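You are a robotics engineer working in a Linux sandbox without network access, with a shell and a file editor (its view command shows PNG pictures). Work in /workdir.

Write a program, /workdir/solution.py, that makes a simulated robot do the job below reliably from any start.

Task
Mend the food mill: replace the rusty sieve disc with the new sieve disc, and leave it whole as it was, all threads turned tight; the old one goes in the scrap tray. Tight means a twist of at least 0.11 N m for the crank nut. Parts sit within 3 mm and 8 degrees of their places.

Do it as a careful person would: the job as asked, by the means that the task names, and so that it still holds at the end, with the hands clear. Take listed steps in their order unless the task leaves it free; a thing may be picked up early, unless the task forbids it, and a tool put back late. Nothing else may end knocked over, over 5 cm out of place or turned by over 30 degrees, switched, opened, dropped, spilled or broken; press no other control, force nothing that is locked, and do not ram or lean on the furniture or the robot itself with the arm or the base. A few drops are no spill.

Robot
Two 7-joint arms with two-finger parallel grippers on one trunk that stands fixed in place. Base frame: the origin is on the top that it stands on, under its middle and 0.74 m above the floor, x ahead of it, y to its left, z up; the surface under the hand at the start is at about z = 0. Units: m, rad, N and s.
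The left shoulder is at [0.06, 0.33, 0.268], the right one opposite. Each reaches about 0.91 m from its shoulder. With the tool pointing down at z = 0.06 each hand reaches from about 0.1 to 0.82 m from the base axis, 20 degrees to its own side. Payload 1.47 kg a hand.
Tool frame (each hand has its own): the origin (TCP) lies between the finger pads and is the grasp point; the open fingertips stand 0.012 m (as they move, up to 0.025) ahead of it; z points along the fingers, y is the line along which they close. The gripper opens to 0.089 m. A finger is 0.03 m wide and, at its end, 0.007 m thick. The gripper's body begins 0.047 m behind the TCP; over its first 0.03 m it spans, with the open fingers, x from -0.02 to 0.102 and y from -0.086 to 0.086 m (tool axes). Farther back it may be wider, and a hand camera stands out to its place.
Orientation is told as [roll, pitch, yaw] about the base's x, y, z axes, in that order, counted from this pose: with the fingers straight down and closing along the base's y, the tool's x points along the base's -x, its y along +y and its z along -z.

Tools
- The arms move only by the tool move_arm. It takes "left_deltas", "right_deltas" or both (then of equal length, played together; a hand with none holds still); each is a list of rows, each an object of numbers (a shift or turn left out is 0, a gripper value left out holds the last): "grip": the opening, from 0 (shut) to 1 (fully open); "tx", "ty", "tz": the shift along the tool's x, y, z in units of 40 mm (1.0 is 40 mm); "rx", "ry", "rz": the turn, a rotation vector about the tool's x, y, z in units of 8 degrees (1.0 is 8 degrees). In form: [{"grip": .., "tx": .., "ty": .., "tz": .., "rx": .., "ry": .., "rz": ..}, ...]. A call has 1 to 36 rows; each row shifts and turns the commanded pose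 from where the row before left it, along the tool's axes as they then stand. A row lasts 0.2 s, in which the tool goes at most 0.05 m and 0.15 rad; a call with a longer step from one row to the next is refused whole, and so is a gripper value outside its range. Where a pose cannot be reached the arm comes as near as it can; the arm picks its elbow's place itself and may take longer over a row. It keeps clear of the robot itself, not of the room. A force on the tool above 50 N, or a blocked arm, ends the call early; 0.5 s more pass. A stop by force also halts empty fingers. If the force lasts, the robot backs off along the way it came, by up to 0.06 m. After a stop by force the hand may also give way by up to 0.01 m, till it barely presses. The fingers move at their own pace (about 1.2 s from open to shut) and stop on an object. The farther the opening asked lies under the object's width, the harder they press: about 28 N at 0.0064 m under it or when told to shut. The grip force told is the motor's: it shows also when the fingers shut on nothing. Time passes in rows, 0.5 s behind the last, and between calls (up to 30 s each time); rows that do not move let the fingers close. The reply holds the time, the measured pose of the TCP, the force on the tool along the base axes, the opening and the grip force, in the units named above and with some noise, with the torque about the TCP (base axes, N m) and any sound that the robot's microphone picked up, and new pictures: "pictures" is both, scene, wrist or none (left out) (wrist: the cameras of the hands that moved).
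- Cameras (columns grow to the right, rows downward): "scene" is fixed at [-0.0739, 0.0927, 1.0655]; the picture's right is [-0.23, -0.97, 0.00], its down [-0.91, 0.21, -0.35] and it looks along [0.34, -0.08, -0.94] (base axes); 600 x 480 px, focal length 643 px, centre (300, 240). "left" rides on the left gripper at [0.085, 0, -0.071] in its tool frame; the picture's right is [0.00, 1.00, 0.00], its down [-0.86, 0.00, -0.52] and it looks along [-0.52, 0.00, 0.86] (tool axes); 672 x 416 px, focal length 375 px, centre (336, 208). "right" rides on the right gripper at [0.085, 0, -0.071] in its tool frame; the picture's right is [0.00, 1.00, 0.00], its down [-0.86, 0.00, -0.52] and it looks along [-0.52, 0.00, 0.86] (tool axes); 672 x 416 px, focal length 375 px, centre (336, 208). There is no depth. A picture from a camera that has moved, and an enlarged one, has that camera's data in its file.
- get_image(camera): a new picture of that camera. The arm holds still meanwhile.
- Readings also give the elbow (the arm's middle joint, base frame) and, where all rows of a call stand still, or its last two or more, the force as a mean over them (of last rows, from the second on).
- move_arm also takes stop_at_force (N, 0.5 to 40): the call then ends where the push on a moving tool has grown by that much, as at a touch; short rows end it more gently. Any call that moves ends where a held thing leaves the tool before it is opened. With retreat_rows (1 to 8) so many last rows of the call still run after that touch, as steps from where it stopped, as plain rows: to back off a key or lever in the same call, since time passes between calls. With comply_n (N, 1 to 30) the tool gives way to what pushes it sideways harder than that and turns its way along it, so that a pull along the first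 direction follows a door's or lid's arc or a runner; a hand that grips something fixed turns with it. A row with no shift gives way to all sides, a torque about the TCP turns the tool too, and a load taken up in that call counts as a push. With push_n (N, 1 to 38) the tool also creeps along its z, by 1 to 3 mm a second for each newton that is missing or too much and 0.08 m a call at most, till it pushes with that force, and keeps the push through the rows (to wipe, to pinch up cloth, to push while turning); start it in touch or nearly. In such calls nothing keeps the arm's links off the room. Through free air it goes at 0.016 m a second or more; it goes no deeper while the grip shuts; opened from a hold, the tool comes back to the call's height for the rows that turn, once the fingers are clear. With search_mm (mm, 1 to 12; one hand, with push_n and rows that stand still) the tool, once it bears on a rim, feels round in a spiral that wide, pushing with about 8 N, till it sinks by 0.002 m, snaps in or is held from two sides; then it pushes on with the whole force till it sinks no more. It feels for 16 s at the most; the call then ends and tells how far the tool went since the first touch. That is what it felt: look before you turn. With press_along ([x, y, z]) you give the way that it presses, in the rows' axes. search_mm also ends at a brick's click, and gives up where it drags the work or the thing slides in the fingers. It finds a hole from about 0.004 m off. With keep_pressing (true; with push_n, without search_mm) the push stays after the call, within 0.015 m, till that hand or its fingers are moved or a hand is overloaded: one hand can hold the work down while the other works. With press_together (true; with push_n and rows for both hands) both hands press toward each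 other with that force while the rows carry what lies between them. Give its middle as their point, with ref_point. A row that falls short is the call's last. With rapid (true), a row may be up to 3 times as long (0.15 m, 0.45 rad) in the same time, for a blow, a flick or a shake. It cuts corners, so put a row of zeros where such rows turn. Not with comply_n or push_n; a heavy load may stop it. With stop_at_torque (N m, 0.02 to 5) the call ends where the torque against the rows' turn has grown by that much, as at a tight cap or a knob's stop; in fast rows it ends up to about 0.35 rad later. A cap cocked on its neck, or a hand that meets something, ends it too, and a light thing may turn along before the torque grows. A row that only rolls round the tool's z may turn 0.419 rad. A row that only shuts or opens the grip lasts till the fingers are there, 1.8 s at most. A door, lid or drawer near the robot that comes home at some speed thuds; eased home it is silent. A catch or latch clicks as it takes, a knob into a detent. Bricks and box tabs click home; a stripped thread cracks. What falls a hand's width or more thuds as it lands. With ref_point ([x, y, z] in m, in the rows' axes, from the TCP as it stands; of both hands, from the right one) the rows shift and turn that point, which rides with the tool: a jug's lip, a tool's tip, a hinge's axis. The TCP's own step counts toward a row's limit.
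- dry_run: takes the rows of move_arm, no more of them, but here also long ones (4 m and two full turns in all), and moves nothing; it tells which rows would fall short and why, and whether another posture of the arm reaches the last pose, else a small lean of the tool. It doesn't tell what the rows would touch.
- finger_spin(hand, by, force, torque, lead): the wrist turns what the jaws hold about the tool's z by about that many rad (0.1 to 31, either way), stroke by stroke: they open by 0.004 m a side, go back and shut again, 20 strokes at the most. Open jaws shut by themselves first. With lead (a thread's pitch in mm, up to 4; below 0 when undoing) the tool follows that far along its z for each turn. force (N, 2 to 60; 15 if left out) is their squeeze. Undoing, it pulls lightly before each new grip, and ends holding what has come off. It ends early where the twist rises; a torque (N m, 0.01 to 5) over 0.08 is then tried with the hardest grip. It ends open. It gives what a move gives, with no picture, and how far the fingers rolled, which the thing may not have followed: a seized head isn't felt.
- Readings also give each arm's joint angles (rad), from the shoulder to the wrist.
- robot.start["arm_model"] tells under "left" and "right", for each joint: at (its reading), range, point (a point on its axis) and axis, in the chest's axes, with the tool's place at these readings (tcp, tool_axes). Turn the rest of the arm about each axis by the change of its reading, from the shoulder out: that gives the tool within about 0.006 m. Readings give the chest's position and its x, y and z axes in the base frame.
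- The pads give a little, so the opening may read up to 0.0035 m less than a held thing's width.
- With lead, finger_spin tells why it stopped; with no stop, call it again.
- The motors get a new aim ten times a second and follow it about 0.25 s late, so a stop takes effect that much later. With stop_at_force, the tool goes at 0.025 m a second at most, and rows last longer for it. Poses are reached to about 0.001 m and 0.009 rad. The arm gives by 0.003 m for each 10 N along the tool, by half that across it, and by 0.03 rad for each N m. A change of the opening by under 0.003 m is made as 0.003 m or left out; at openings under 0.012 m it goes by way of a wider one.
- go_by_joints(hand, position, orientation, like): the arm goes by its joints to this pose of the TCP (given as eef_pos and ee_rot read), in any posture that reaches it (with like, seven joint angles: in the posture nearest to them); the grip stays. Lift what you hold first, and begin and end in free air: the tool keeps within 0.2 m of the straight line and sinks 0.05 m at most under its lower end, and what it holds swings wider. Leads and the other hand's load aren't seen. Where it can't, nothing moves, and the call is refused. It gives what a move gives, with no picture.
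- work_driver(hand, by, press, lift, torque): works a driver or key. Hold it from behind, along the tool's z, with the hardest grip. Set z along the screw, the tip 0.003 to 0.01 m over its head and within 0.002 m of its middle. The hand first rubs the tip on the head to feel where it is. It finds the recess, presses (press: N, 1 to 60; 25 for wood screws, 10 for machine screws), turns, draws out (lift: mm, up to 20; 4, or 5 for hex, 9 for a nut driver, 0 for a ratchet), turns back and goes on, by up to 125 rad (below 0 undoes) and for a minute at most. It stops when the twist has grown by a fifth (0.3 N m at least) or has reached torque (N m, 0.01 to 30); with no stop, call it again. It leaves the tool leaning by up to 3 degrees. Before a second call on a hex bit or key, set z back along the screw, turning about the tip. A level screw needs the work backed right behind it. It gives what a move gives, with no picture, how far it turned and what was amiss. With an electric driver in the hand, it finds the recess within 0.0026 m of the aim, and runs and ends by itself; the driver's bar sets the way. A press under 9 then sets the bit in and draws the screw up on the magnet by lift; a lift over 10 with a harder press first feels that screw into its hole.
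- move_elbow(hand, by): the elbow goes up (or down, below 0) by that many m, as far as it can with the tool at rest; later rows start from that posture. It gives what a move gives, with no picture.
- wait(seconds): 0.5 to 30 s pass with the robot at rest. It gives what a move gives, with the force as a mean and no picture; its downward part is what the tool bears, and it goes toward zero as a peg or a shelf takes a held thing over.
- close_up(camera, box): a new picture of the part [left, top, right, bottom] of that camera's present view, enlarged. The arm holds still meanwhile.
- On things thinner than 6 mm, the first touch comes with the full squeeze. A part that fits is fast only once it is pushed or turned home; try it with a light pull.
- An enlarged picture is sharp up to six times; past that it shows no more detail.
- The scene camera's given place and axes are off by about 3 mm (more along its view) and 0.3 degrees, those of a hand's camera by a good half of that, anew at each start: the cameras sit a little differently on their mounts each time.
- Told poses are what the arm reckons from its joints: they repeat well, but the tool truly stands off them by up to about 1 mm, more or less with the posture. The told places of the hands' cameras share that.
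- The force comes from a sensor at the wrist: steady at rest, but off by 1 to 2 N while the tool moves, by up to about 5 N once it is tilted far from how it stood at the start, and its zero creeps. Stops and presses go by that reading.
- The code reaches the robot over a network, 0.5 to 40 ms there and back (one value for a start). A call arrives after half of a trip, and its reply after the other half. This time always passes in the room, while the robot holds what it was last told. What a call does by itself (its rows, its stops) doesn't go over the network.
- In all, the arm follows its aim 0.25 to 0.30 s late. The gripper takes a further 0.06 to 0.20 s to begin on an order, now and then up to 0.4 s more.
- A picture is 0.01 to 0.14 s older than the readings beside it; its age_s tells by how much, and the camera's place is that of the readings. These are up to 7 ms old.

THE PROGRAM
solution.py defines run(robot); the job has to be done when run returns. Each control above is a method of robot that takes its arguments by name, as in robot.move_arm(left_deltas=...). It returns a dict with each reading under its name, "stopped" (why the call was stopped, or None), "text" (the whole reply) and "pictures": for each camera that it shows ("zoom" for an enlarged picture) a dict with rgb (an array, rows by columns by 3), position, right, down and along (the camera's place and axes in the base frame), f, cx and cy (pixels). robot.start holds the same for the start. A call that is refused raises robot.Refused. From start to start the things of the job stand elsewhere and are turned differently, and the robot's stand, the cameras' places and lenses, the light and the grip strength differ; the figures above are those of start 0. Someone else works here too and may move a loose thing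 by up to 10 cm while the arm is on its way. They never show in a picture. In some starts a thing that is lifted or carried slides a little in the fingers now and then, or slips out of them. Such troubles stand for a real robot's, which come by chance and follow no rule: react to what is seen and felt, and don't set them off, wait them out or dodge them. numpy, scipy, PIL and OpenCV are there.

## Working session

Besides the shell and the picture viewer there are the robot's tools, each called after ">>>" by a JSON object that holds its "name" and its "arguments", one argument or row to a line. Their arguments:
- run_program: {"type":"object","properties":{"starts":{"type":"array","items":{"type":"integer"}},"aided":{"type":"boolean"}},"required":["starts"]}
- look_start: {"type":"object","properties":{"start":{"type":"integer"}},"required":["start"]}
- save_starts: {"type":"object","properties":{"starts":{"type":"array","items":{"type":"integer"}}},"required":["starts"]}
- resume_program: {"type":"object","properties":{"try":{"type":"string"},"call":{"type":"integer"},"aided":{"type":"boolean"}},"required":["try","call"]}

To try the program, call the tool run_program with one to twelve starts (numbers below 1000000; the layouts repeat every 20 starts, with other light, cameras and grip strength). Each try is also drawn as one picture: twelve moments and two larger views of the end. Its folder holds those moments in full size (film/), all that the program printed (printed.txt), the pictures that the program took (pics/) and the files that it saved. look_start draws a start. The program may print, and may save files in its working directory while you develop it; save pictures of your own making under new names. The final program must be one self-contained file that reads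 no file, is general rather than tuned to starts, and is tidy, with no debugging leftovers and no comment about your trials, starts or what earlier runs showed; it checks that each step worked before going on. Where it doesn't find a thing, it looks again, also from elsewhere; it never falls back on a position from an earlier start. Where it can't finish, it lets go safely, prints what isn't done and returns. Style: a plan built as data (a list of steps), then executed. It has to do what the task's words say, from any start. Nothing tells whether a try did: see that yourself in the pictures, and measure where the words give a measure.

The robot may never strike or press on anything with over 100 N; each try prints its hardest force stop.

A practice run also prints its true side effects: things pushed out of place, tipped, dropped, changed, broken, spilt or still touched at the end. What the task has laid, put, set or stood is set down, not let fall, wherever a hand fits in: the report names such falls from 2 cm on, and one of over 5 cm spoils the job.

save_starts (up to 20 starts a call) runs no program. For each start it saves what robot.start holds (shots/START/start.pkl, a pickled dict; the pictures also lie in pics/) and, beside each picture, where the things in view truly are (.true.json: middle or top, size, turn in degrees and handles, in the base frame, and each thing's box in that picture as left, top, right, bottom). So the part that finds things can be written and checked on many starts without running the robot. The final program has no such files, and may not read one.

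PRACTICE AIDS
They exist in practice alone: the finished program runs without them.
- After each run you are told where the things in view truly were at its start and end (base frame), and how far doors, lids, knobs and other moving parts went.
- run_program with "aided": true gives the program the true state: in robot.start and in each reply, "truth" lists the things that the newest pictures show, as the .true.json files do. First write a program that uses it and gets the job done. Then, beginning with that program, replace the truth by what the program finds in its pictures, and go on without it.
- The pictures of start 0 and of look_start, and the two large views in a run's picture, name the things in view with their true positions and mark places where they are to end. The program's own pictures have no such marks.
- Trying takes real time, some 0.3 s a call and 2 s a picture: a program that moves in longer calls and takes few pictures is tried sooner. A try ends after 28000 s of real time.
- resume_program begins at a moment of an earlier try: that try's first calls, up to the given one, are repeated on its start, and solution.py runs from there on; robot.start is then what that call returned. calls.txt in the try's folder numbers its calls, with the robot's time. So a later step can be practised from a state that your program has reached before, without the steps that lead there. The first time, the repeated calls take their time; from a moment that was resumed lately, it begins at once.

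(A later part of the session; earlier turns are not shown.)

```bash
cd /workdir && cat src/h_job.py
```

```text
# ---------------------------------------------------------------- the job

VIEWPOINTS = [((0.38, 0.30), 0.5), ((0.33, 0.22), 1.4)]     # place, mirrored for the right hand, and roll
MORE_VIEWPOINTS = [((0.36, 0.02), 0.9), ((0.42, 0.42), 2.6), ((0.26, 0.1), 4.4)]
AIMS = [(0, 0), (1, 0), (-1, 0), (0, 1), (0, -1), (2, 0), (-2, 0)]      # in units of a part's play
PALM_Z = 0.072          # the TCP's height where the palm touches the post
HOLD_DOWN, EASE_OFF = {'tz': 0.03}, {'tz': -0.03}   # a push on the nut keeps the mill from turning along
TIGHT = 0.165           # the twist that the nut is turned to


class Job:
    """What is known of the scene, and the actions that the plan is made of. Each can be taken up again."""

    def __init__(self, robot):
        link = Link(robot)
        self.left, self.right = Hand(link, 'left'), Hand(link, 'right')
        self.working = None     # the hand in use; the other one rests
        self.table = Table()
        self.mill = None        # its pose, with the origin on the table
        self.seats = {part: Pose(part.seat_z * UP) for part in (OLD_DISC, NEW_DISC, PADDLE, CRANK, NUT)}
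        self.fitted = {}        # the parts on the post; their poses, like the seats, in the mill's frame
        self.lying = {}         # the poses of the things on the table
        self.shunned = []       # places where something unknown lies
        self.too_far = set()    # (hand, part) where the hand fell short
        self.free_turn = 0.0    # how far the nut can surely be turned before it bears

    # -------- what is where

    def pose_of(self, thing):
        return self.mill @ self.fitted[thing] if thing in self.fitted else self.lying[thing]

    def in_the_way(self, hand, but=None):
        """The shapes, with their poses, that may hide something from this hand's camera."""
        shapes = [(part.shape, self.pose_of(part)) for part in self.fitted if part is not but]
        return shapes + [(RIM, self.mill)] + ([(hand.part.shape, hand.pose @ hand.hold)] if hand.part else [])

    def footprints(self, tall_only=False, but=None):
        circles = [(self.mill.p, RIM_RADIUS if tall_only else 0.11)]
        circles += [(self.mill.apply([-x, 0, 0]), 0.015) for x in (0.11, 0.14, 0.17, 0.195)]
        circles += [(place, 0.02) for place in self.shunned if not tall_only]
        return circles + [(pose.apply(thing.shape.middle), thing.radius) for thing, pose in self.lying.items()
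                          if thing is not but and (thing is PADDLE or not tall_only)]

    # -------- looking

    def look(self, hand):
        picture = hand.link.call('get_image', camera=hand.name)['pictures'][hand.name]
        view = View(picture, hand.pose, hand.opening, hand.mount or Pose())
        if hand.table_tint is None:
            hand.table_tint = view.commonest_tint()
        view.table_tint = hand.table_tint
        if not hand.part:
            self.table.take_in(view)
        log_view(self, hand, view)  #D
        return view

    def overviews(self, hand, viewpoints):
        for (x, y), roll in viewpoints:
            try:
                hand.travel(hand.over((x, y * hand.side), 0.42, roll, LOOK_DOWN), opening=None if hand.part else FULL_OPENING)
            except OutOfReach:
                pass
            yield self.look(hand)

    def views_of(self, hand, place):
        """Views from above the place, and then of the whole table, for as long as they are asked for."""
        reach = np.clip(apart(place, hand.base), 0.26, 0.66)
        point = hand.base + reach * heading(hand.bearing(place))
        for roll in (hand.easy_roll, hand.easy_roll + (1.6 if hand.easy_roll < np.pi else -1.6)):
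            hand.travel(hand.over(point, 0.32, roll, LOOK_DOWN), opening=None if hand.part else FULL_OPENING)
            yield self.look(hand)
        yield from self.overviews(hand, VIEWPOINTS + MORE_VIEWPOINTS)

    def survey(self):
        views, middle = [], np.array([0.32, 0.0, 0.0])
        for viewpoints in (VIEWPOINTS, MORE_VIEWPOINTS):
            for hand in (self.left, self.right):
                self.use(hand, calibrated=False)
                views += self.overviews(hand, viewpoints)
            centre = find_rim(views, middle, 0.4)
            yaw = None if centre is None else find_handle(views, centre)
            for thing in (TRAY, NEW_DISC):
                self.lying[thing] = max((find_standing(view, thing, middle, 0.6) for view in views), key=lambda fit: fit[0])[1]
            if yaw is not None and all(self.lying.values()):
                self.mill = Pose.at(centre, yaw)
                self.table.explain(self.footprints())
                return
        raise Trouble('the mill, the tray and the new disc are not all to be seen')

    def use(self, hand, calibrated=True):
        """Gets the other hand out of the way."""
        (self.left if hand is self.right else self.right).rest()
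        self.working = hand
        if calibrated and hand.mount is None:
            self.calibrate(hand)

    def calibrate(self, hand):
        """Looks at the mill's rim from all sides, to learn how the camera sits on the hand."""
        views = []
        for roll, z in ((0.8, 0.24), (2.35, 0.175), (3.9, 0.22), (5.45, 0.175)):
            hand.travel(hand.over(self.mill.p, z, roll), opening=0.05)
            views.append(self.look(hand))
            if self.track_mill(hand, views[-1]) > 0.015:
                raise Trouble('the mill has moved')
        mount, centre = calibrate(views, self.mill.p)
        note('mount', hand.name, mount.p * 1e3, np.degrees(mount.lean), [round(quality([view], RIM, Pose(centre)), 2) for view in views])  #D
        yaw = find_handle(views, centre)
        if yaw is None or min(quality([view], RIM, Pose(centre)) for view in views) < 0.6:
            raise Trouble('the views of the mill do not agree')
        hand.mount, self.mill = mount, Pose.at(centre, yaw)
        return views

    def study_mill(self):
        """Notes how the crank and the paddle stand, to put them back the same way."""
        hand = self.right
        self.use(hand, calibrated=False)
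        views = self.calibrate(hand)
        self.fitted = {part: self.seats[part] for part in (OLD_DISC, NUT)}
        guesses = [self.mill @ Pose.at(CRANK.seat_z * UP, yaw) for yaw in yaws_of(CRANK, 0.08)]
        score, crank = locate(views, CRANK.shape, guesses, (0.002, 0.002, 0), FLAT, self.in_the_way(hand))
        note('crank', score, crank.p, np.degrees(crank.yaw))  #D
        if score < 0.36:
            raise Trouble('the crank is not to be seen on the mill')
        self.fitted[CRANK] = self.seats[CRANK] = Pose.at(CRANK.seat_z * UP, crank.yaw - self.mill.yaw)
        seats = [Pose.at(PADDLE.seat_z * UP, self.seats[CRANK].yaw + k * np.pi / 2) for k in range(4)]
        note('paddle', [round(quality(views, PADDLE.shape, self.mill @ seat, self.in_the_way(hand)), 2) for seat in seats])  #D
        self.seats[PADDLE] = max(seats, key=lambda seat: quality(views, PADDLE.shape, self.mill @ seat, self.in_the_way(hand)))
        self.fitted[PADDLE] = self.seats[PADDLE]

    def track_mill(self, hand, view):
        """Brings the mill's pose up to date, with more views if need be; tells by how much its place changed."""
        before = self.mill.p
        centre = find_rim([view], before, 0.014, self.in_the_way(hand), depth=0.0 if hand.mount else 0.007)
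        if centre is not None:
            yaw = find_handle([view], centre, self.in_the_way(hand))
            self.mill = Pose.at(centre, self.mill.yaw if yaw is None else yaw)
            compare('food mill bowl', self.mill)  #D
            return apart(centre, before)
        for view in self.views_of(hand, before):
            centre = find_rim([view], before, 0.25, self.in_the_way(hand)[-1:])
            yaw = None if centre is None else find_handle([view], centre, self.in_the_way(hand)[-1:])
            if yaw is not None:
                self.mill = Pose.at(centre, yaw)
                return np.inf
        raise Trouble('the mill is not to be seen')

    def track(self, hand, view, thing):
        """Brings the thing's pose up to date, with more views if need be; tells by how much its place changed."""
        if thing in self.fitted:
            return self.track_mill(hand, view)
        before = self.lying[thing]
        _, pose = find_standing(view, thing, before.p, 0.16, self.in_the_way(hand), before)
        if pose is not None:
            self.lying[thing] = pose
            compare(thing.name, pose)  #D
            return apart(pose.p, before.p) + 0.03 * pose.angle_to(before) * (thing is CRANK)
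        for view in self.views_of(hand, before.p):
            _, pose = find_standing(view, thing, before.p, 0.4, self.in_the_way(hand))
            if pose is not None:
                self.lying[thing] = pose
                return np.inf
        raise Trouble(f'the {thing.name} is not to be seen')

    def see_in_place(self, hand, view, part, loose=False):
        """Checks that the part is close to where it should be, and notes where exactly."""
        pose = find_near([view], part, self.pose_of(part), self.in_the_way(hand, but=part), loose)
        if pose is None:
            raise Trouble(f'the {part.name} is not where it was expected')
        compare(part.name, pose)  #D
        if part in self.fitted:
            self.fitted[part] = self.mill.inverse() @ pose
        else:
            self.lying[part] = pose
        if part is CRANK and part in self.fitted:       # the paddle turns with it
            self.fitted[PADDLE] = Pose.at(PADDLE.seat_z * UP, self.fitted[CRANK].yaw + self.seats[PADDLE].yaw - self.seats[CRANK].yaw)
        return pose

    def check_hold(self, hand, view):
        hold = find_held(view, hand.part, hand.hold)
        if hold is None:
            raise Trouble(f'the {hand.part.name} is not to be seen in the fingers')
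        hand.hold = hold
        compare(hand.part.name, hand.pose @ hold)  #D

    # -------- choosing

    def hand_for(self, part):
        """The hand that holds the part, or else the one that reaches it best."""
        def awkwardness(hand):
            reach = apart(self.pose_of(part).p, hand.base)
            usual = self.left if part is OLD_DISC else self.right
            return max(0, 0.2 - reach) + max(0, reach - 0.68) + 0.001 * (hand is not usual) + ((hand, part) in self.too_far)
        hands = (self.left, self.right)
        return next((hand for hand in hands if hand.part is part), None) or min(hands, key=awkwardness)

    def yaw_at(self, hand, point, but=None, penalty=lambda yaw: 0.0):
        """The hand's yaw at a low point that leaves its body most room and turns the wrist least."""
        room = self.table.room(self.footprints(tall_only=True, but=but))

        def cost(roll):
            pose = hand.over(point, 0.0, roll)
            crowding = np.maximum(0, 0.03 - room(pose.apply(BODY)))
            return 100 * crowding.mean() + 10 * crowding.max() + 0.02 * abs(roll - hand.easy_roll) + penalty(pose.yaw)
        return hand.yaw_for(point, min(np.arange(0.7, 5.65, 0.1), key=cost))

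    def grasp_for(self, hand, part):
        pose = self.pose_of(part)
        if part is CRANK:
            return pose @ Pose(part.grip_z * UP)
        if part in self.fitted:
            return hand.over(self.mill.p, pose.p[2] + part.grip_z, hand.easy_roll)

        def strain_at_mill(yaw):
            roll = hand.roll_for(self.mill.p, yaw + (self.mill @ self.seats[part]).yaw - pose.yaw)
            return max(0.0, abs(roll - np.pi) - 2.2) * (part is PADDLE)
        return Pose.at(pose.p + part.grip_z * UP, self.yaw_at(hand, pose.p, part, strain_at_mill))

    def spot_for(self, hand, part):
        """A free place for the part: near the mill, in easy reach, and away from all that is tall or unknown."""
        spots = self.table.grid.reshape(-1, 3)
        reach = np.linalg.norm(spots - hand.base, axis=1)
        way = self.mill.p + np.linspace(0.3, 0.9, 5)[:, None, None] * (spots - self.mill.p)
        extent = part.radius + part.shape.middle[0]
        headroom = self.table.room(self.footprints(tall_only=True, but=part) + [(foot, 0.1) for foot in ROBOT_FEET])(spots)
        cost = (np.linalg.norm(spots - self.mill.p, axis=1)
                + 12 * np.maximum(0, extent + 0.04 - self.table.room(self.footprints(but=part))(spots))
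                + 5 * np.maximum(0, 0.13 - headroom) + 0.7 * np.maximum(0, 0.2 - headroom)
                + 5 * np.maximum(0, 0.06 - self.table.room([])(way)).max(axis=0)
                + 5 * (np.maximum(0, 0.28 - reach) + np.maximum(0, reach - 0.58) + np.maximum(0, 0.18 - spots[:, 0])))
        log_map(self, spots[cost.argmin()], cost.min())  #D
        return spots[cost.argmin()]

    def upright(self, hand, point, hand_yaw):
        """The pose of the held part when it stands upright at the point and the hand has about this yaw."""
        return Pose.at(point, hand_yaw + hand.hold.yaw)

    # -------- taking a part

    def fetch(self, part):
        """Gets the part into a hand, from the mill or from the table; gives that hand."""
        hand = self.hand_for(part)
        if hand.part is part:
            return hand
        self.use(hand)
        try:
            self.grip(hand, part)
        except OutOfReach:
            self.too_far ^= {(hand, part)}
            raise
        if part is NUT and part in self.fitted:
            self.unscrew(hand)
        hold = hand.pose.inverse() @ self.pose_of(part)
        hand.part, hand.hold = part, Pose(hold.p * [1, 0, 1], hold.R)
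        self.lying.pop(part, None)
        hand.rise(by_feel=self.fitted.pop(part, None) is not None)
        return hand

    def grip(self, hand, part):
        """Follows the part if it has been moved, comes down round it by feel, and shuts the fingers."""
        def above(grasp):
            return Pose(at_height(grasp.p, max(grasp.p[2] + 0.055, 0.175 if part in self.fitted else 0.095)), grasp.R)

        for _ in range(5):
            hand.travel(above(self.grasp_for(hand, part)), opening=part.width + 0.02)
            view = self.look(hand)
            if self.track(hand, view, part) < 0.012:
                break
        else:
            raise Trouble(f'the {part.name} does not stay in its place')
        if part is CRANK and part in self.fitted:
            self.see_in_place(hand, view, part, loose=True)
        grasp = self.grasp_for(hand, part)
        hand.settle(above(grasp), 0.001)
        on_palm = part in self.fitted and grasp.p[2] < PALM_Z
        if hand.feel(grasp, 3, slowly=0.014 if on_palm else 0.004) and not (on_palm and hand.pose.p[2] < PALM_Z + 0.002):
            raise Trouble(f'the hand met something on its way down to the {part.name}')
        hand.play([STILL])
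        pose = self.see_in_place(hand, self.look(hand), part, loose=part is CRANK and part in self.fitted)
        off = hand.pose.inverse().apply(pose.apply(part.grip_z * UP * (part is CRANK))) * [1, 1, 0]
        if np.linalg.norm(off) > 0.0012:
            hand.go(Pose(hand.pose.apply(off), hand.pose.R))
        hand.shut_on(part)

    def nut_turned(self, angle):
        nut = self.fitted[NUT]
        self.fitted[NUT] = Pose(max(NUT.seat_z, nut.p[2] + PITCH * angle / (2 * np.pi)) * UP)
        self.free_turn = max(0.0, self.free_turn + angle)

    def regrip_nut(self, hand, direction):
        hand.regrip(NUT, self.pose_of(NUT).p + NUT.grip_z * UP, direction)

    def unscrew(self, hand):
        """Turns the gripped nut stroke by stroke, until a light pull shows it to be off its thread."""
        self.nut_turned(0.0)
        if hand.room_to_turn(1) < 2.5:
            self.regrip_nut(hand, 1)
        hand.play([HOLD_DOWN] + roll_rows(1.4, 0.06, PITCH) + [EASE_OFF])
        note('loosened', hand.pose.p, hand.reading('force'), hand.twist)  #D
        for _ in range(16):
            angle = hand.room_to_turn(1)
            hand.play(roll_rows(angle, 0.41, PITCH) + [STILL])
            height = hand.pose.p[2]
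            fast = hand.tug()
            note('undo', self.free_turn, fast, hand.pose.p, height, hand.reading('force'), hand.opening, hand.wrist)  #D
            if not fast:
                self.fitted[NUT] = self.mill.inverse() @ hand.pose.raised(-NUT.grip_z)
                return
            self.nut_turned(angle)
            self.regrip_nut(hand, 1)
        raise Trouble('the nut does not come off')

    # -------- putting a part down

    def set_down(self, hand, pose):
        """Lowers the held part by feel until it stands at pose, lets go and checks that it stays."""
        part, target = hand.part, pose @ hand.hold.inverse()
        hand.go(target.raised(0.024), step=0.01)
        if not hand.feel(target.raised(-0.014), 3, slowly=0.024, crawl=0.0025) or hand.pose.p[2] > target.p[2] + 0.016:
            raise Trouble(f'the {part.name} did not come to stand')
        note('contact', hand.pose.p[2] - target.p[2])  #D
        self.lying[part] = pose
        hand.let_go()
        hand.go(hand.pose.raised(0.07), step=0.02)
        self.track(hand, self.look(hand), part)

    def lay_aside(self, part):
        if part not in self.fitted and part in self.lying:
            return
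        hand = self.fetch(part)
        spot = self.spot_for(hand, part)
        yaw = self.yaw_at(hand, spot)
        self.shunned.append(spot)       # until it has proved good
        hand.travel(self.upright(hand, spot + 0.08 * UP, yaw) @ hand.hold.inverse())
        view = self.look(hand)
        self.check_hold(hand, view)
        ground = spot + np.vstack([ring(share * (part.radius + 0.015), 0.0, 24) for share in (0.3, 0.55, 0.8, 1.0)])
        held = hand.pose @ hand.hold
        ground = ground[view.open_to(ground, [(part.shape, Pose(held.p + shift, held.R)) for shift in ring(0.005, 0.0, 6)])]
        note('ground', len(ground), view.shows_table(ground).sum())  #D
        if np.count_nonzero(~view.shows_table(ground)) > 12:
            raise Trouble('something lies on the chosen place')
        self.set_down(hand, self.upright(hand, spot, yaw))
        self.shunned.pop()

    def scrap(self, part):
        hand = self.fetch(part)
        for z in (0.13, 0.06):
            for _ in range(5):
                yaw = self.yaw_at(hand, self.lying[TRAY].p) if z > 0.1 else hand.pose.yaw
                point = self.lying[TRAY].p + z * UP - 0.025 * heading(yaw)      # so that three of its sides are in view
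                hand.travel(self.upright(hand, point, yaw) @ hand.hold.inverse())
                view = self.look(hand)
                self.check_hold(hand, view)
                if self.track(hand, view, TRAY) < 0.012:
                    break
            else:
                raise Trouble('the tray does not stay in its place')
        self.set_down(hand, self.upright(hand, self.lying[TRAY].p + TRAY_FLOOR * UP, hand.pose.yaw))

    # -------- putting a part on the post

    def seat_of(self, hand, part):
        """Where the held part has to come to lie."""
        if part is CRANK:
            paddle = self.pose_of(PADDLE)
            return Pose.at(at_height(paddle.p, part.seat_z), paddle.yaw + self.seats[CRANK].yaw - self.seats[PADDLE].yaw)
        if part is PADDLE:
            return self.mill @ self.seats[part] @ Pose.at((0, 0, 0), 0.035)     # tightening drags it back by that
        roll = np.pi + hand.side * 2.6 if part is NUT else hand.easy_roll
        return self.upright(hand, at_height(self.mill.p, part.seat_z), hand.yaw_for(self.mill.p, roll))

    def aim(self, hand, part):
        """Holds the part over the post and looks; gives the part's seat."""
        for _ in range(5):
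            seat = self.seat_of(hand, part)
            hand.travel(Pose(at_height(seat.p, CLEAR_Z + 0.002), seat.R) @ hand.hold.inverse())
            view = self.look(hand)
            self.check_hold(hand, view)
            if self.track_mill(hand, view) < 0.008:
                if part is CRANK:
                    self.see_in_place(hand, view, PADDLE)
                return self.seat_of(hand, part)
        raise Trouble('the mill does not stay in its place')

    def fit(self, part):
        """Slides the part onto the post, trying next to the aim where it meets an edge."""
        if part not in self.fitted:
            hand = self.fetch(part)
            seat = self.aim(hand, part)
            for x, y in AIMS:
                if self.enter(hand, part, Pose(seat.p + hand.pose.R @ [x, y, 0] * part.play, seat.R)):
                    break
            else:
                raise Trouble(f'the {part.name} does not go onto the post')
            self.fitted[part] = self.mill.inverse() @ seat
            hand.let_go()
        hand = self.working
        hand.rise()
        view = self.look(hand)
        if self.track_mill(hand, view) > 0.015:
            raise Trouble('the mill has moved')
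        height = self.see_in_place(hand, view, part, loose=True).p[2] - part.seat_z
        if height > 0.005:
            raise Trouble(f'the {part.name} stands {height:.3f} m too high')
        if part is not CRANK:
            self.fitted[part] = Pose.at(part.seat_z * UP, self.fitted[part].yaw)

    def over_entry(self, hand, part, seat):
        """Brings the part to just above where it slides on; gives the hand's pose for the seated part."""
        home = seat @ hand.hold.inverse()
        start = home.raised(part.entry_z - part.seat_z + 0.004)
        if hand.pose.p[2] > start.p[2] + 0.004:
            hand.settle(Pose(at_height(start.p, hand.pose.p[2]), start.R), 0.0015)
            if hand.feel(start, 4, slowly=0.003):
                raise Trouble(f'the {part.name} met something over the post')
        else:
            hand.go(Pose(at_height(hand.pose.p, start.p[2]), hand.pose.R))
        hand.settle(start, 0.4 * part.play)
        return home

    def enter(self, hand, part, seat):
        """One try at sliding the part down to that seat; tells whether it got there."""
        home = self.over_entry(hand, part, seat)
        depth = part.entry_z - part.seat_z
        note('enter', hand.pose.p, home.p)  #D
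        if hand.feel(home.raised(depth - 0.007), 4, slowly=0.02, crawl=0.0015) and hand.pose.p[2] > home.p[2] + depth - 0.004:
            note('stalled', hand.pose.p[2] - home.p[2] - depth, hand.reading('force'))  #D
            return False
        lowest = max(home.p[2], PALM_Z + 0.002)
        hand.slide(Pose(at_height(home.p, lowest - 0.003 * (lowest == home.p[2])), home.R), 5, slowly=0.008)
        note('down', hand.pose.p[2] - lowest, hand.reading('force'))  #D
        if hand.pose.p[2] > lowest + 0.004:
            raise Trouble(f'the {part.name} sticks on the post')
        return True

    def start_nut(self):
        """Sets the nut on the post and turns it under a light push until its thread has taken."""
        if NUT not in self.fitted:
            hand = self.fetch(NUT)
            home = self.over_entry(hand, NUT, self.aim(hand, NUT))
            if not hand.feel(home, 3, slowly=0.02, crawl=0.0015):
                raise Trouble('the nut did not meet the post')
            nut = hand.pose @ hand.hold
            note('nut on post', nut.p, hand.reading('force'))  #D
            angles = np.arange(0.135, hand.room_to_turn(-1), 0.135)
            hand.play(hand.rows_through([Pose.at(nut.p, nut.yaw - angle) @ hand.hold.inverse() for angle in angles]), push_n=4)
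            note('first stroke', hand.pose.p, hand.reading('force'), hand.wrist)  #D
            self.fitted[NUT], hand.part = Pose((hand.pose @ hand.hold).p[2] * UP), None
            self.free_turn -= angles[-1]
        else:
            hand = self.working
            self.grip(hand, NUT)
        for _ in range(4):
            fast = hand.tug()
            note('started', fast, hand.pose.p, hand.reading('force'))  #D
            if fast:
                return
            hand.feel(hand.pose.raised(-0.009), 3, crawl=0.0015)
            self.regrip_nut(hand, -1)
            angle = hand.room_to_turn(-1)
            hand.play(roll_rows(-angle, 0.135), push_n=4)
            self.nut_turned(-angle)
        raise Trouble('the thread does not take')

    def tighten(self):
        hand = self.working
        if hand.opening > NUT.width + 0.003:
            self.grip(hand, NUT)
        for _ in range(16):
            self.regrip_nut(hand, -1)
            fast = min(hand.room_to_turn(-1), max(0.0, self.free_turn - 2.3))
            slow = max(0.0, hand.room_to_turn(-1) - fast - 0.1)
            rows = roll_rows(-fast, 0.41, PITCH) + roll_rows(-slow, 0.13, PITCH)
            bears = hand.play(rows + [STILL], stop_at_torque=0.07 if slow else 0.12)
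            self.nut_turned(-fast - slow)
            note('do', fast, slow, bears, hand.pose.p, hand.twist, hand.opening, hand.wrist)  #D
            if bears and self.snug(hand):
                hand.let_go()
                return
        raise Trouble('the nut does not get tight')

    def snug(self, hand):
        """Turns on in small steps and reads the twist at rest; tells whether the nut is tight."""
        if hand.room_to_turn(-1) < 1.0:
            self.regrip_nut(hand, -1)
        twists = []
        while len(twists) < 26:
            hand.play(([] if twists else [HOLD_DOWN]) + roll_rows(-0.044, 0.1) + [STILL] * 2)
            twists.append(hand.twist)
            note('snug', hand.twist, hand.opening, hand.reading('force'), hand.pose.p, np.degrees(hand.pose.yaw))  #D
            if twists[-1] >= TIGHT or min(twists[-8:]) >= 0.125 and len(twists) >= 8:
                return True
            if len(twists) >= 7 and max(twists[-7:]) < 0.04:
                break
        return False

    def inspect(self):
        """Looks from two sides whether every part sits in its place."""
        hand, views = self.working, []
        for turn in (0.0, 1.5 if hand.easy_roll < np.pi else -1.5):
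            hand.travel(hand.over(self.mill.p, 0.18, hand.easy_roll + turn), opening=0.06)
            views.append(self.look(hand))
            if self.track_mill(hand, views[-1]) > 0.015:
                raise Trouble('the mill has moved')
        for part in (NUT, CRANK, PADDLE, NEW_DISC):
            seat = self.mill @ self.seats[part]
            pose = find_near(views, part, Pose(seat.p, self.pose_of(part).R), self.in_the_way(hand, but=part), loose=True)
            compare(part.name, pose)  #D
            if pose is None or np.linalg.norm(pose.p - seat.p) > 0.0025 or pose.tilt > 0.1:
                raise Trouble(f'the {part.name} does not sit in its place')
            self.fitted[part] = self.mill.inverse() @ pose

    def clear_hands(self):
        for hand in (self.left, self.right):
            hand.rest()

    # -------- after trouble

    def recover(self, trouble):
        """Frees the hands from whatever they were at, so that the action can begin again."""
        if isinstance(trouble, Slipped):
            self.lying[trouble.part] = Pose.at(at_height(trouble.pose.p, 0.0), trouble.pose.yaw)
        for hand in (self.left, self.right):
            if not hand.part and hand.opening < 0.036:
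                hand.let_go()
            hand.rise(by_feel=True)

    def give_up(self):
        for hand in (self.left, self.right):
            if hand.part:
                self.lay_aside(hand.part)
        self.clear_hands()
```

>>> {"name": "run_program", "arguments": {
  "starts": [0,8,4,5],
  "aided": true
}}

```text
start 0: the program ran to its end; ended at 578 s after 251 calls; force stops 0; side effects: none; picture: runs/018_start0/film.png
truly, at the start (base frame, m): food mill bowl middle [0.265, -0.015, 0.059], turned -142.0 degrees; sieve disc middle [0.349, -0.301, 0.01], turned -163.0 degrees; mill paddle middle [0.212, -0.045, 0.07], turned -142.0 degrees; mill crank middle [0.193, -0.059, 0.11], turned -142.0 degrees; crank nut middle [0.219, -0.04, 0.117], turned -142.0 degrees; rusty sieve disc middle [0.219, -0.04, 0.042], turned -142.0 degrees; scrap tray inside top [0.3, 0.27, 0.004], turned -90.0 degrees; leaflet middle [0.572, -0.148, 0.133], turned -88.0 degrees; scrap tray middle [0.3, 0.27, 0.01], turned -90.0 degrees
truly, at the end (base frame, m): food mill bowl middle [0.263, -0.015, 0.059], turned -144.0 degrees; sieve disc middle [0.217, -0.039, 0.042], turned -117.0 degrees; mill paddle middle [0.21, -0.043, 0.07], turned -146.0 degrees; mill crank middle [0.191, -0.057, 0.11], turned -147.0 degrees; crank nut middle [0.217, -0.039, 0.117], turned 22.0 degrees; rusty sieve disc middle [0.3, 0.266, 0.014], turned -105.0 degrees; scrap tray inside top [0.3, 0.27, 0.004], turned -90.0 degrees
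29 538s] do 1.144 3.897 False [ 0.2177 -0.0396  0.1353] -0.01 0.0278 2.299
  [231 546s] do 0.0 5.057 True [ 0.2175 -0.0395  0.1381] -0.1 0.03 -1.145
  [232 548s] snug 0.08 0.03 [-0.4, -1.7, 2.7] [ 0.2174 -0.0395  0.1381] -58.7855
  [233 549s] snug 0.11 0.03 [-0.9, -1.3, 3.2] [ 0.2174 -0.0395  0.1381] -61.4211
  [234 550s] snug 0.13 0.03 [-1.1, -1.3, 3.7] [ 0.2174 -0.0395  0.1381] -63.7129
  [235 551s] snug 0.14 0.03 [-1.2, -1.5, 3.2] [ 0.2174 -0.0395  0.1381] -66.2912
  [236 552s] snug 0.13 0.03 [-0.6, -1.4, 3.0] [ 0.2174 -0.0395  0.1381] -68.583
  [237 553s] snug 0.16 0.03 [-0.8, -1.2, 3.3] [ 0.2173 -0.0394  0.138 ] -71.4478
  [238 555s] snug 0.15 0.0296 [-0.9, -0.9, 3.3] [ 0.2172 -0.0391  0.138 ] -73.9114
  [239 556s] snug 0.09 0.0296 [-3.9, -0.5, 4.1] [ 0.2172 -0.039   0.1379] -76.4896
  [240 557s] snug 0.06 0.0292 [-1.4, -0.4, 3.1] [ 0.2171 -0.0387  0.1377] -79.1254
  [241 558s] snug 0.0 0.0289 [-1.0, -1.4, 3.7] [ 0.2171 -0.0393  0.1376] -81.589
  [242 559s] snug -0.07 0.0285 [-1.4, -0.5, 3.0] [ 0.217  -0.0391  0.1375] -84.3393
  [243 560s] snug -0.01 0.0281 [-1.4, -0.8, 3.2] [ 0.217  -0.039   0.1374] -86.9176
  [244 561s] snug 0.17 0.0281 [-4.0, -0.3, 3.6] [ 0.217  -0.039   0.1374] -88.9803
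  [245 564s] ===== check that the mill is whole
  [248 567s] rim 0.867 [ 0.2168 -0.0385  0.    ]
  [248 567s] handle 0.9235 -143.739
  [248 567s]    truth food mill bowl err mm [ 0.3 -0.3  0. ] yaw -143.7 -144.0 tilt 0.0 0 at [0.263, -0.015, 0.059]
  [250 570s] rim 0.8618 [ 0.2168 -0.0388  0.    ]
  [250 570s]    truth food mill bowl err mm [ 0.3 -0.5  0. ] yaw -143.7 -144.0 tilt 0.0 0 at [0.263, -0.015, 0.059]
  [250 570s] near crank nut 0.6305 [216.5 -38.8 108.4] -143.739 [-0.421  -0.4631 -0.    ] 1
  [250 570s]    truth crank nut err mm [-0.5  0.2 -0.1] yaw -143.7 22.0 tilt 0.6 0 at [0.217, -0.039, 0.117]
  [250 570s] near crank 0.6263 [217.1 -39.   94. ] -146.5772 [ 0.5  1.5 -0. ] 1
  [250 570s]    truth crank err mm [-0.8  0.4 -0.1] yaw -146.6 -147.0 tilt 1.6 1 at [0.191, -0.057, 0.11]
  [250 570s] near paddle 0.5514 [217.6 -38.9  34.8] -146.4438 [ 0.5586 -0.3545  0.    ] 1
  [250 570s]    truth paddle err mm [ 0.1 -1.  -1.2] yaw -146.4 -146.0 tilt 0.7 0 at [0.21, -0.043, 0.07]
  [250 570s] near new sieve disc 0.7185 [217.1 -38.6  31.9] 42.3382 [-0.1943 -0.093   0.    ] 1
  [250 570s]    truth new sieve disc err mm [ 0.1  0.4 -0.1] yaw 42.3 -117.0 tilt 0.2 0 at [0.217, -0.039, 0.042]
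  [250 570s] ===== take the hands clear
The mill is mended.
  [251 578s] end

start 8: the program ran to its end; ended at 570 s after 250 calls; force stops 0; side effects: none; picture: runs/018_start8/film.png
truly, at the start (base frame, m): food mill bowl middle [0.379, -0.146, 0.059], turned -75.0 degrees; sieve disc middle [0.209, -0.45, 0.01], turned -15.0 degrees; mill paddle middle [0.386, -0.206, 0.07], turned -75.0 degrees; mill crank middle [0.393, -0.228, 0.11], turned -75.0 degrees; crank nut middle [0.384, -0.197, 0.117], turned -75.0 degrees; rusty sieve disc middle [0.384, -0.197, 0.042], turned -75.0 degrees; scrap tray inside top [0.3, 0.12, 0.004], turned -90.0 degrees; scrap tray middle [0.3, 0.12, 0.01], turned -90.0 degrees; leaflet middle [0.647, -0.24, 0.133], turned -89.0 degrees
truly, at the end (base frame, m): food mill bowl middle [0.372, -0.145, 0.059], turned -68.0 degrees; sieve disc middle [0.383, -0.195, 0.042], turned -4.0 degrees; mill paddle middle [0.386, -0.203, 0.07], turned -68.0 degrees; mill crank middle [0.395, -0.225, 0.11], turned -70.0 degrees; rusty sieve disc middle [0.299, 0.119, 0.014], turned -58.0 degrees; scrap tray inside top [0.3, 0.12, 0.004], turned -90.0 degrees
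  [214 459s]    truth food mill bowl err mm [-0.8  0.4  0. ] yaw -68.4 -68.0 tilt 0.0 0 at [0.372, -0.145, 0.059]
  [222 472s] nut on post [ 0.3824 -0.1953  0.1174] [-1.2, -0.1, -0.4]
  [224 480s] first stroke [ 0.3825 -0.195   0.1417] [-3.6, -1.0, 3.7] 2.405
  [225 481s] started True [ 0.3825 -0.195   0.1418] [-0.7, 0.0, 0.0]
  [225 481s] ===== turn the crank nut tight
  [227 490s] do 5.248 0.0 False [ 0.383  -0.1945  0.1411] 0.02 0.03 2.471
  [229 500s] do 5.239 0.0 False [ 0.3825 -0.1959  0.1399] 0.01 0.0292 2.491
  [231 508s] do 5.246 0.0 False [ 0.3825 -0.1959  0.138 ] -0.02 0.0279 2.489
  [233 517s] do 5.251 0.0 False [ 0.3827 -0.1954  0.138 ] -0.01 0.0296 2.503
  [235 527s] do 5.242 0.0 False [ 0.3827 -0.1958  0.1363] -0.01 0.0296 2.487
  [237 542s] do 1.586 3.565 False [ 0.3818 -0.1944  0.1361] 0.02 0.0279 2.41
  [239 551s] do 0.0 5.16 True [ 0.3824 -0.1965  0.1373] -0.09 0.03 -1.342
  [240 552s] snug 0.11 0.03 [-1.5, -0.4, 3.1] [ 0.3823 -0.1965  0.1373] -74.1407
  [241 554s] snug 0.12 0.03 [-1.1, -0.5, 3.1] [ 0.3822 -0.1965  0.1373] -76.719
  [242 555s] snug 0.15 0.03 [-1.0, -0.7, 3.1] [ 0.3822 -0.1965  0.1372] -79.1828
  [243 556s] snug 0.17 0.03 [-1.2, -0.9, 2.9] [ 0.3821 -0.1965  0.1372] -81.7038
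  [244 557s] ===== check that the mill is whole
  [247 560s] rim 0.8865 [ 0.3819 -0.1948  0.    ]
  [247 560s]    truth food mill bowl err mm [-1.5  0.9  0. ] yaw -68.4 -68.0 tilt 0.0 0 at [0.372, -0.145, 0.059]
  [249 564s] rim 0.8444 [ 0.3822 -0.1947  0.    ]
  [249 564s] handle 0.836 -68.4899
  [249 564s]    truth food mill bowl err mm [-1.2  1.   0. ] yaw -68.5 -68.0 tilt 0.0 0 at [0.372, -0.145, 0.059]
  [249 564s] near crank nut 0.6943 [ 381.8 -194.7  108.4] -68.4899 [-1.6  0.5 -0. ] 1
  [249 564s]    truth crank nut err mm [-1.2  0.3 -0.1] yaw -68.5 141.0 tilt 1.6 0 at [0.383, -0.195, 0.117]
  [249 564s] near crank 0.6203 [ 383.6 -194.1   94.8] -69.9548 [ 1.3  1.5 -0. ] 1
  [249 564s]    truth crank err mm [-0.7  0.6  0.7] yaw -70.0 -70.0 tilt 2.0 1 at [0.395, -0.225, 0.11]
  [249 564s] near paddle 0.5572 [ 382.1 -194.7   34.6] -67.9671 [-0.9085 -0.0702 -0.    ] 1
  [249 564s]    truth paddle err mm [-0.6 -0.  -1.4] yaw -68.0 -68.0 tilt 0.9 0 at [0.386, -0.203, 0.07]
  [249 564s] near new sieve disc 0.7545 [ 381.9 -194.3   31.6] 0.8008 [0.3728 0.5523 0.    ] 1
  [249 564s]    truth new sieve disc err mm [-1.1  0.7 -0.4] yaw 0.8 -4.0 tilt 0.7 0 at [0.383, -0.195, 0.042]
  [249 564s] ===== take the hands clear
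The mill is mended.
  [250 570s] end

start 4: the program ran to its end; ended at 174 s after 81 calls; force stops 0; side effects: none; picture: runs/018_start4/film.png
truly, at the start (base frame, m): food mill bowl middle [0.317, 0.02, 0.059], turned -95.0 degrees; sieve disc middle [0.338, -0.249, 0.01], turned -3.0 degrees; mill paddle middle [0.303, -0.039, 0.07], turned -95.0 degrees; mill crank middle [0.301, -0.063, 0.11], turned -95.0 degrees; crank nut middle [0.304, -0.031, 0.117], turned -95.0 degrees; rusty sieve disc middle [0.304, -0.031, 0.042], turned -95.0 degrees; scrap tray inside top [0.3, 0.27, 0.004], turned -90.0 degrees; leaflet middle [0.592, -0.022, 0.133], turned -105.0 degrees; scrap tray middle [0.3, 0.27, 0.01], turned -90.0 degrees
truly, at the end (base frame, m): food mill bowl middle [0.313, 0.019, 0.059], turned -91.0 degrees; sieve disc middle [0.338, -0.249, 0.01], turned -3.0 degrees; mill paddle middle [0.303, -0.04, 0.07], turned -89.0 degrees; mill crank middle [0.305, -0.067, 0.105], turned -89.0 degrees; crank nut middle [0.348, -0.019, 0.051], turned -63.0 degrees; rusty sieve disc middle [0.304, -0.032, 0.042], turned -92.0 degrees; scrap tray inside top [0.3, 0.27, 0.004], turned -90.0 degrees
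[34 79s] undo 9.034 True [ 0.305  -0.0309  0.139 ] 0.139 [-1.4, -1.0, 0.1] 0.028 -2.691
  [37 89s] undo 14.465 True [ 0.3048 -0.0311  0.1403] 0.1403 [-0.5, -0.3, 0.1] 0.028 -2.684
  [40 99s] undo 19.896 True [ 0.3054 -0.031   0.1414] 0.1414 [-1.3, -0.3, -0.4] 0.028 -2.67
  [43 109s] undo 25.318 True [ 0.3049 -0.0312  0.1423] 0.1422 [-3.0, -1.7, 0.4] 0.028 -2.681
  [46 119s] undo 30.74 True [ 0.3059 -0.0299  0.1448] 0.1444 [-0.1, 0.1, -0.2] 0.028 -2.672
undo the crank nut and lay it aside: the crank nut is no longer between the fingers
  [49 128s] ===== undo the crank nut and lay it aside
  [51 130s] rim 0.9543 [ 0.3047 -0.0319  0.    ]
  [51 130s] handle 0.7173 -90.8427
  [51 130s]    truth food mill bowl err mm [1.1 0.2 0. ] yaw -90.8 -91.0 tilt 0.0 0 at [0.313, 0.019, 0.059]
  [55 136s] near crank nut 0.0883 [305.  -38.2 115.9] -90.8427 [0. 0. 0.] 1
undo the crank nut and lay it aside: the crank nut is not where it was expected
  [56 138s] ===== undo the crank nut and lay it aside
  [59 140s] rim 0.9554 [ 0.3046 -0.0319  0.    ]
  [59 140s] handle 0.6344 -90.8483
  [59 140s]    truth food mill bowl err mm [1.  0.2 0. ] yaw -90.8 -91.0 tilt 0.0 0 at [0.313, 0.019, 0.059]
  [63 146s] near crank nut 0.1083 [306.5 -38.  115.9] -90.8483 [0. 0. 0.] 1
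undo the crank nut and lay it aside: the crank nut is not where it was expected
  [64 148s] ===== undo the crank nut and lay it aside
  [67 150s] rim 0.9595 [ 0.3044 -0.0318  0.    ]
  [67 150s] handle -0.3289 -88.3322
  [67 150s]    truth food mill bowl err mm [0.8 0.4 0. ] yaw -90.8 -91.0 tilt 0.0 0 at [0.313, 0.019, 0.059]
  [71 156s] near crank nut 0.1059 [306.6 -38.  115.9] -90.8483 [0. 0. 0.] 1
undo the crank nut and lay it aside: the crank nut is not where it was expected
  [72 158s] ===== undo the crank nut and lay it aside
  [75 161s] rim 0.952 [ 0.3045 -0.032   0.    ]
  [75 161s]    truth food mill bowl err mm [0.9 0.2 0. ] yaw -90.8 -91.0 tilt 0.0 0 at [0.313, 0.019, 0.059]
  [79 167s] near crank nut 0.0719 [307.2 -38.3 115.9] -90.8483 [0. 0. 0.] 1
undo the crank nut and lay it aside: the crank nut is not where it was expected
  [79 167s] ===== let go safely
Not done: undo the crank nut and lay it aside; lift the crank off and lay it aside; lift the paddle out and lay it aside; put the rusty disc in the scrap tray; put the new disc in; put the paddle back; put the crank back; start the crank nut on its thread; turn the crank nut tight; check that the mill is whole; take the hands clear
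  [81 174s] end

start 5: the program ran to its end; ended at 524 s after 236 calls; force stops 0; side effects: none; picture: runs/018_start5/film.png
truly, at the start (base frame, m): food mill bowl middle [0.38, -0.017, 0.059], turned -60.0 degrees; mill paddle middle [0.402, -0.074, 0.07], turned -60.0 degrees; mill crank middle [0.414, -0.094, 0.11], turned -60.0 degrees; crank nut middle [0.398, -0.066, 0.117], turned -60.0 degrees; rusty sieve disc middle [0.398, -0.066, 0.042], turned -60.0 degrees; scrap tray inside top [0.3, 0.27, 0.004], turned -90.0 degrees; leaflet middle [0.668, -0.004, 0.133], turned -89.0 degrees; scrap tray middle [0.3, 0.27, 0.01], turned -90.0 degrees
truly, at the end (base frame, m): food mill bowl middle [0.375, -0.018, 0.059], turned -59.0 degrees; sieve disc middle [0.394, -0.067, 0.042], turned 56.0 degrees; mill paddle middle [0.398, -0.074, 0.07], turned -60.0 degrees; mill crank middle [0.41, -0.094, 0.11], turned -61.0 degrees; crank nut middle [0.394, -0.067, 0.117], turned -139.0 degrees; rusty sieve disc middle [0.3, 0.271, 0.014], turned -21.0 degrees; scrap tray inside top [0.3, 0.27, 0.004], turned -90.0 degrees
t 0.3 1 at [0.395, -0.067, 0.155]
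  [205 425s] rim 0.8812 [ 0.3955 -0.0671  0.    ]
  [205 425s] handle 0.8549 -58.1882
  [205 425s]    truth food mill bowl err mm [-0.4 -0.1 -0. ] yaw -58.2 -58.0 tilt 0.0 0 at [0.376, -0.019, 0.059]
  [209 432s] nut on post [ 0.3954 -0.0673  0.1158] [-0.2, 0.5, 0.1]
  [211 441s] first stroke [ 0.3951 -0.068   0.1417] [-1.1, 0.0, 5.1] 2.662
  [212 442s] started True [ 0.3951 -0.0679  0.1418] [0.8, 0.9, 0.5]
  [212 442s] ===== turn the crank nut tight
  [214 450s] do 5.508 0.0 False [ 0.3954 -0.0672  0.1411] 0.0 0.0288 2.751
  [216 459s] do 5.499 0.0 False [ 0.3961 -0.0665  0.1403] 0.02 0.0288 2.751
  [218 468s] do 5.502 0.0 False [ 0.3955 -0.0675  0.1379] 0.0 0.0284 2.751
  [220 478s] do 5.499 0.0 False [ 0.3958 -0.0676  0.1379] 0.0 0.0284 2.749
  [222 487s] do 5.495 0.0 False [ 0.3957 -0.0674  0.1364] 0.02 0.0284 2.756
  [224 499s] do 1.545 3.868 True [ 0.3946 -0.0664  0.1364] -0.08 0.0279 1.77
  [226 505s] snug 0.11 0.0297 [-2.1, 2.4, 2.5] [ 0.3956 -0.0663  0.1364] 13.2926
  [227 506s] snug 0.13 0.0297 [-1.9, 1.6, 2.0] [ 0.3956 -0.0664  0.1364] 10.7143
  [228 507s] snug 0.15 0.0297 [-2.0, 1.6, 2.2] [ 0.3956 -0.0664  0.1364] 8.1933
  [229 508s] snug 0.17 0.0297 [-1.9, 1.7, 2.1] [ 0.3956 -0.0665  0.1364] 5.615
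  [230 510s] ===== check that the mill is whole
  [233 513s] rim 0.7824 [ 0.3941 -0.0662  0.    ]
  [233 513s]    truth food mill bowl err mm [-0.   0.2  0. ] yaw -58.2 -59.0 tilt 0.0 0 at [0.375, -0.018, 0.059]
  [235 517s] rim 0.8607 [ 0.3942 -0.0663  0.    ]
  [235 517s]    truth food mill bowl err mm [0.  0.1 0. ] yaw -58.2 -59.0 tilt 0.0 0 at [0.375, -0.018, 0.059]
  [235 517s] near crank nut 0.6263 [394.1 -66.2 108.9] -58.1882 [ 0.3018 -0.2629  0.    ] 1
  [235 517s]    truth crank nut err mm [0.1 0.8 0.4] yaw -58.2 -139.0 tilt 0.4 0 at [0.394, -0.067, 0.117]
  [235 517s] near crank 0.6421 [394.9 -65.5  93.2] -60.8679 [0.8849 0.6492 0.    ] 1
  [235 517s]    truth crank err mm [ 0.2  0.6 -0.4] yaw -60.9 -61.0 tilt 1.1 1 at [0.41, -0.094, 0.11]
  [235 517s] near paddle 0.5067 [394.1 -65.8  35.8] 59.865 [-0.3939  0.2417 -0.    ] 2
  [235 517s]    truth paddle err mm [ 0.6  0.4 -0.2] yaw 59.9 -60.0 tilt 0.5 0 at [0.398, -0.074, 0.07]
  [235 517s] near new sieve disc 0.7345 [393.8 -66.6  31.9] 33.3774 [ 0.3109 -0.3491 -0.    ] 1
  [235 517s]    truth new sieve disc err mm [-0.2  0.4 -0.1] yaw 33.4 56.0 tilt 0.5 0 at [0.394, -0.067, 0.042]
  [235 517s] ===== take the hands clear
The mill is mended.
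  [236 524s] end
```

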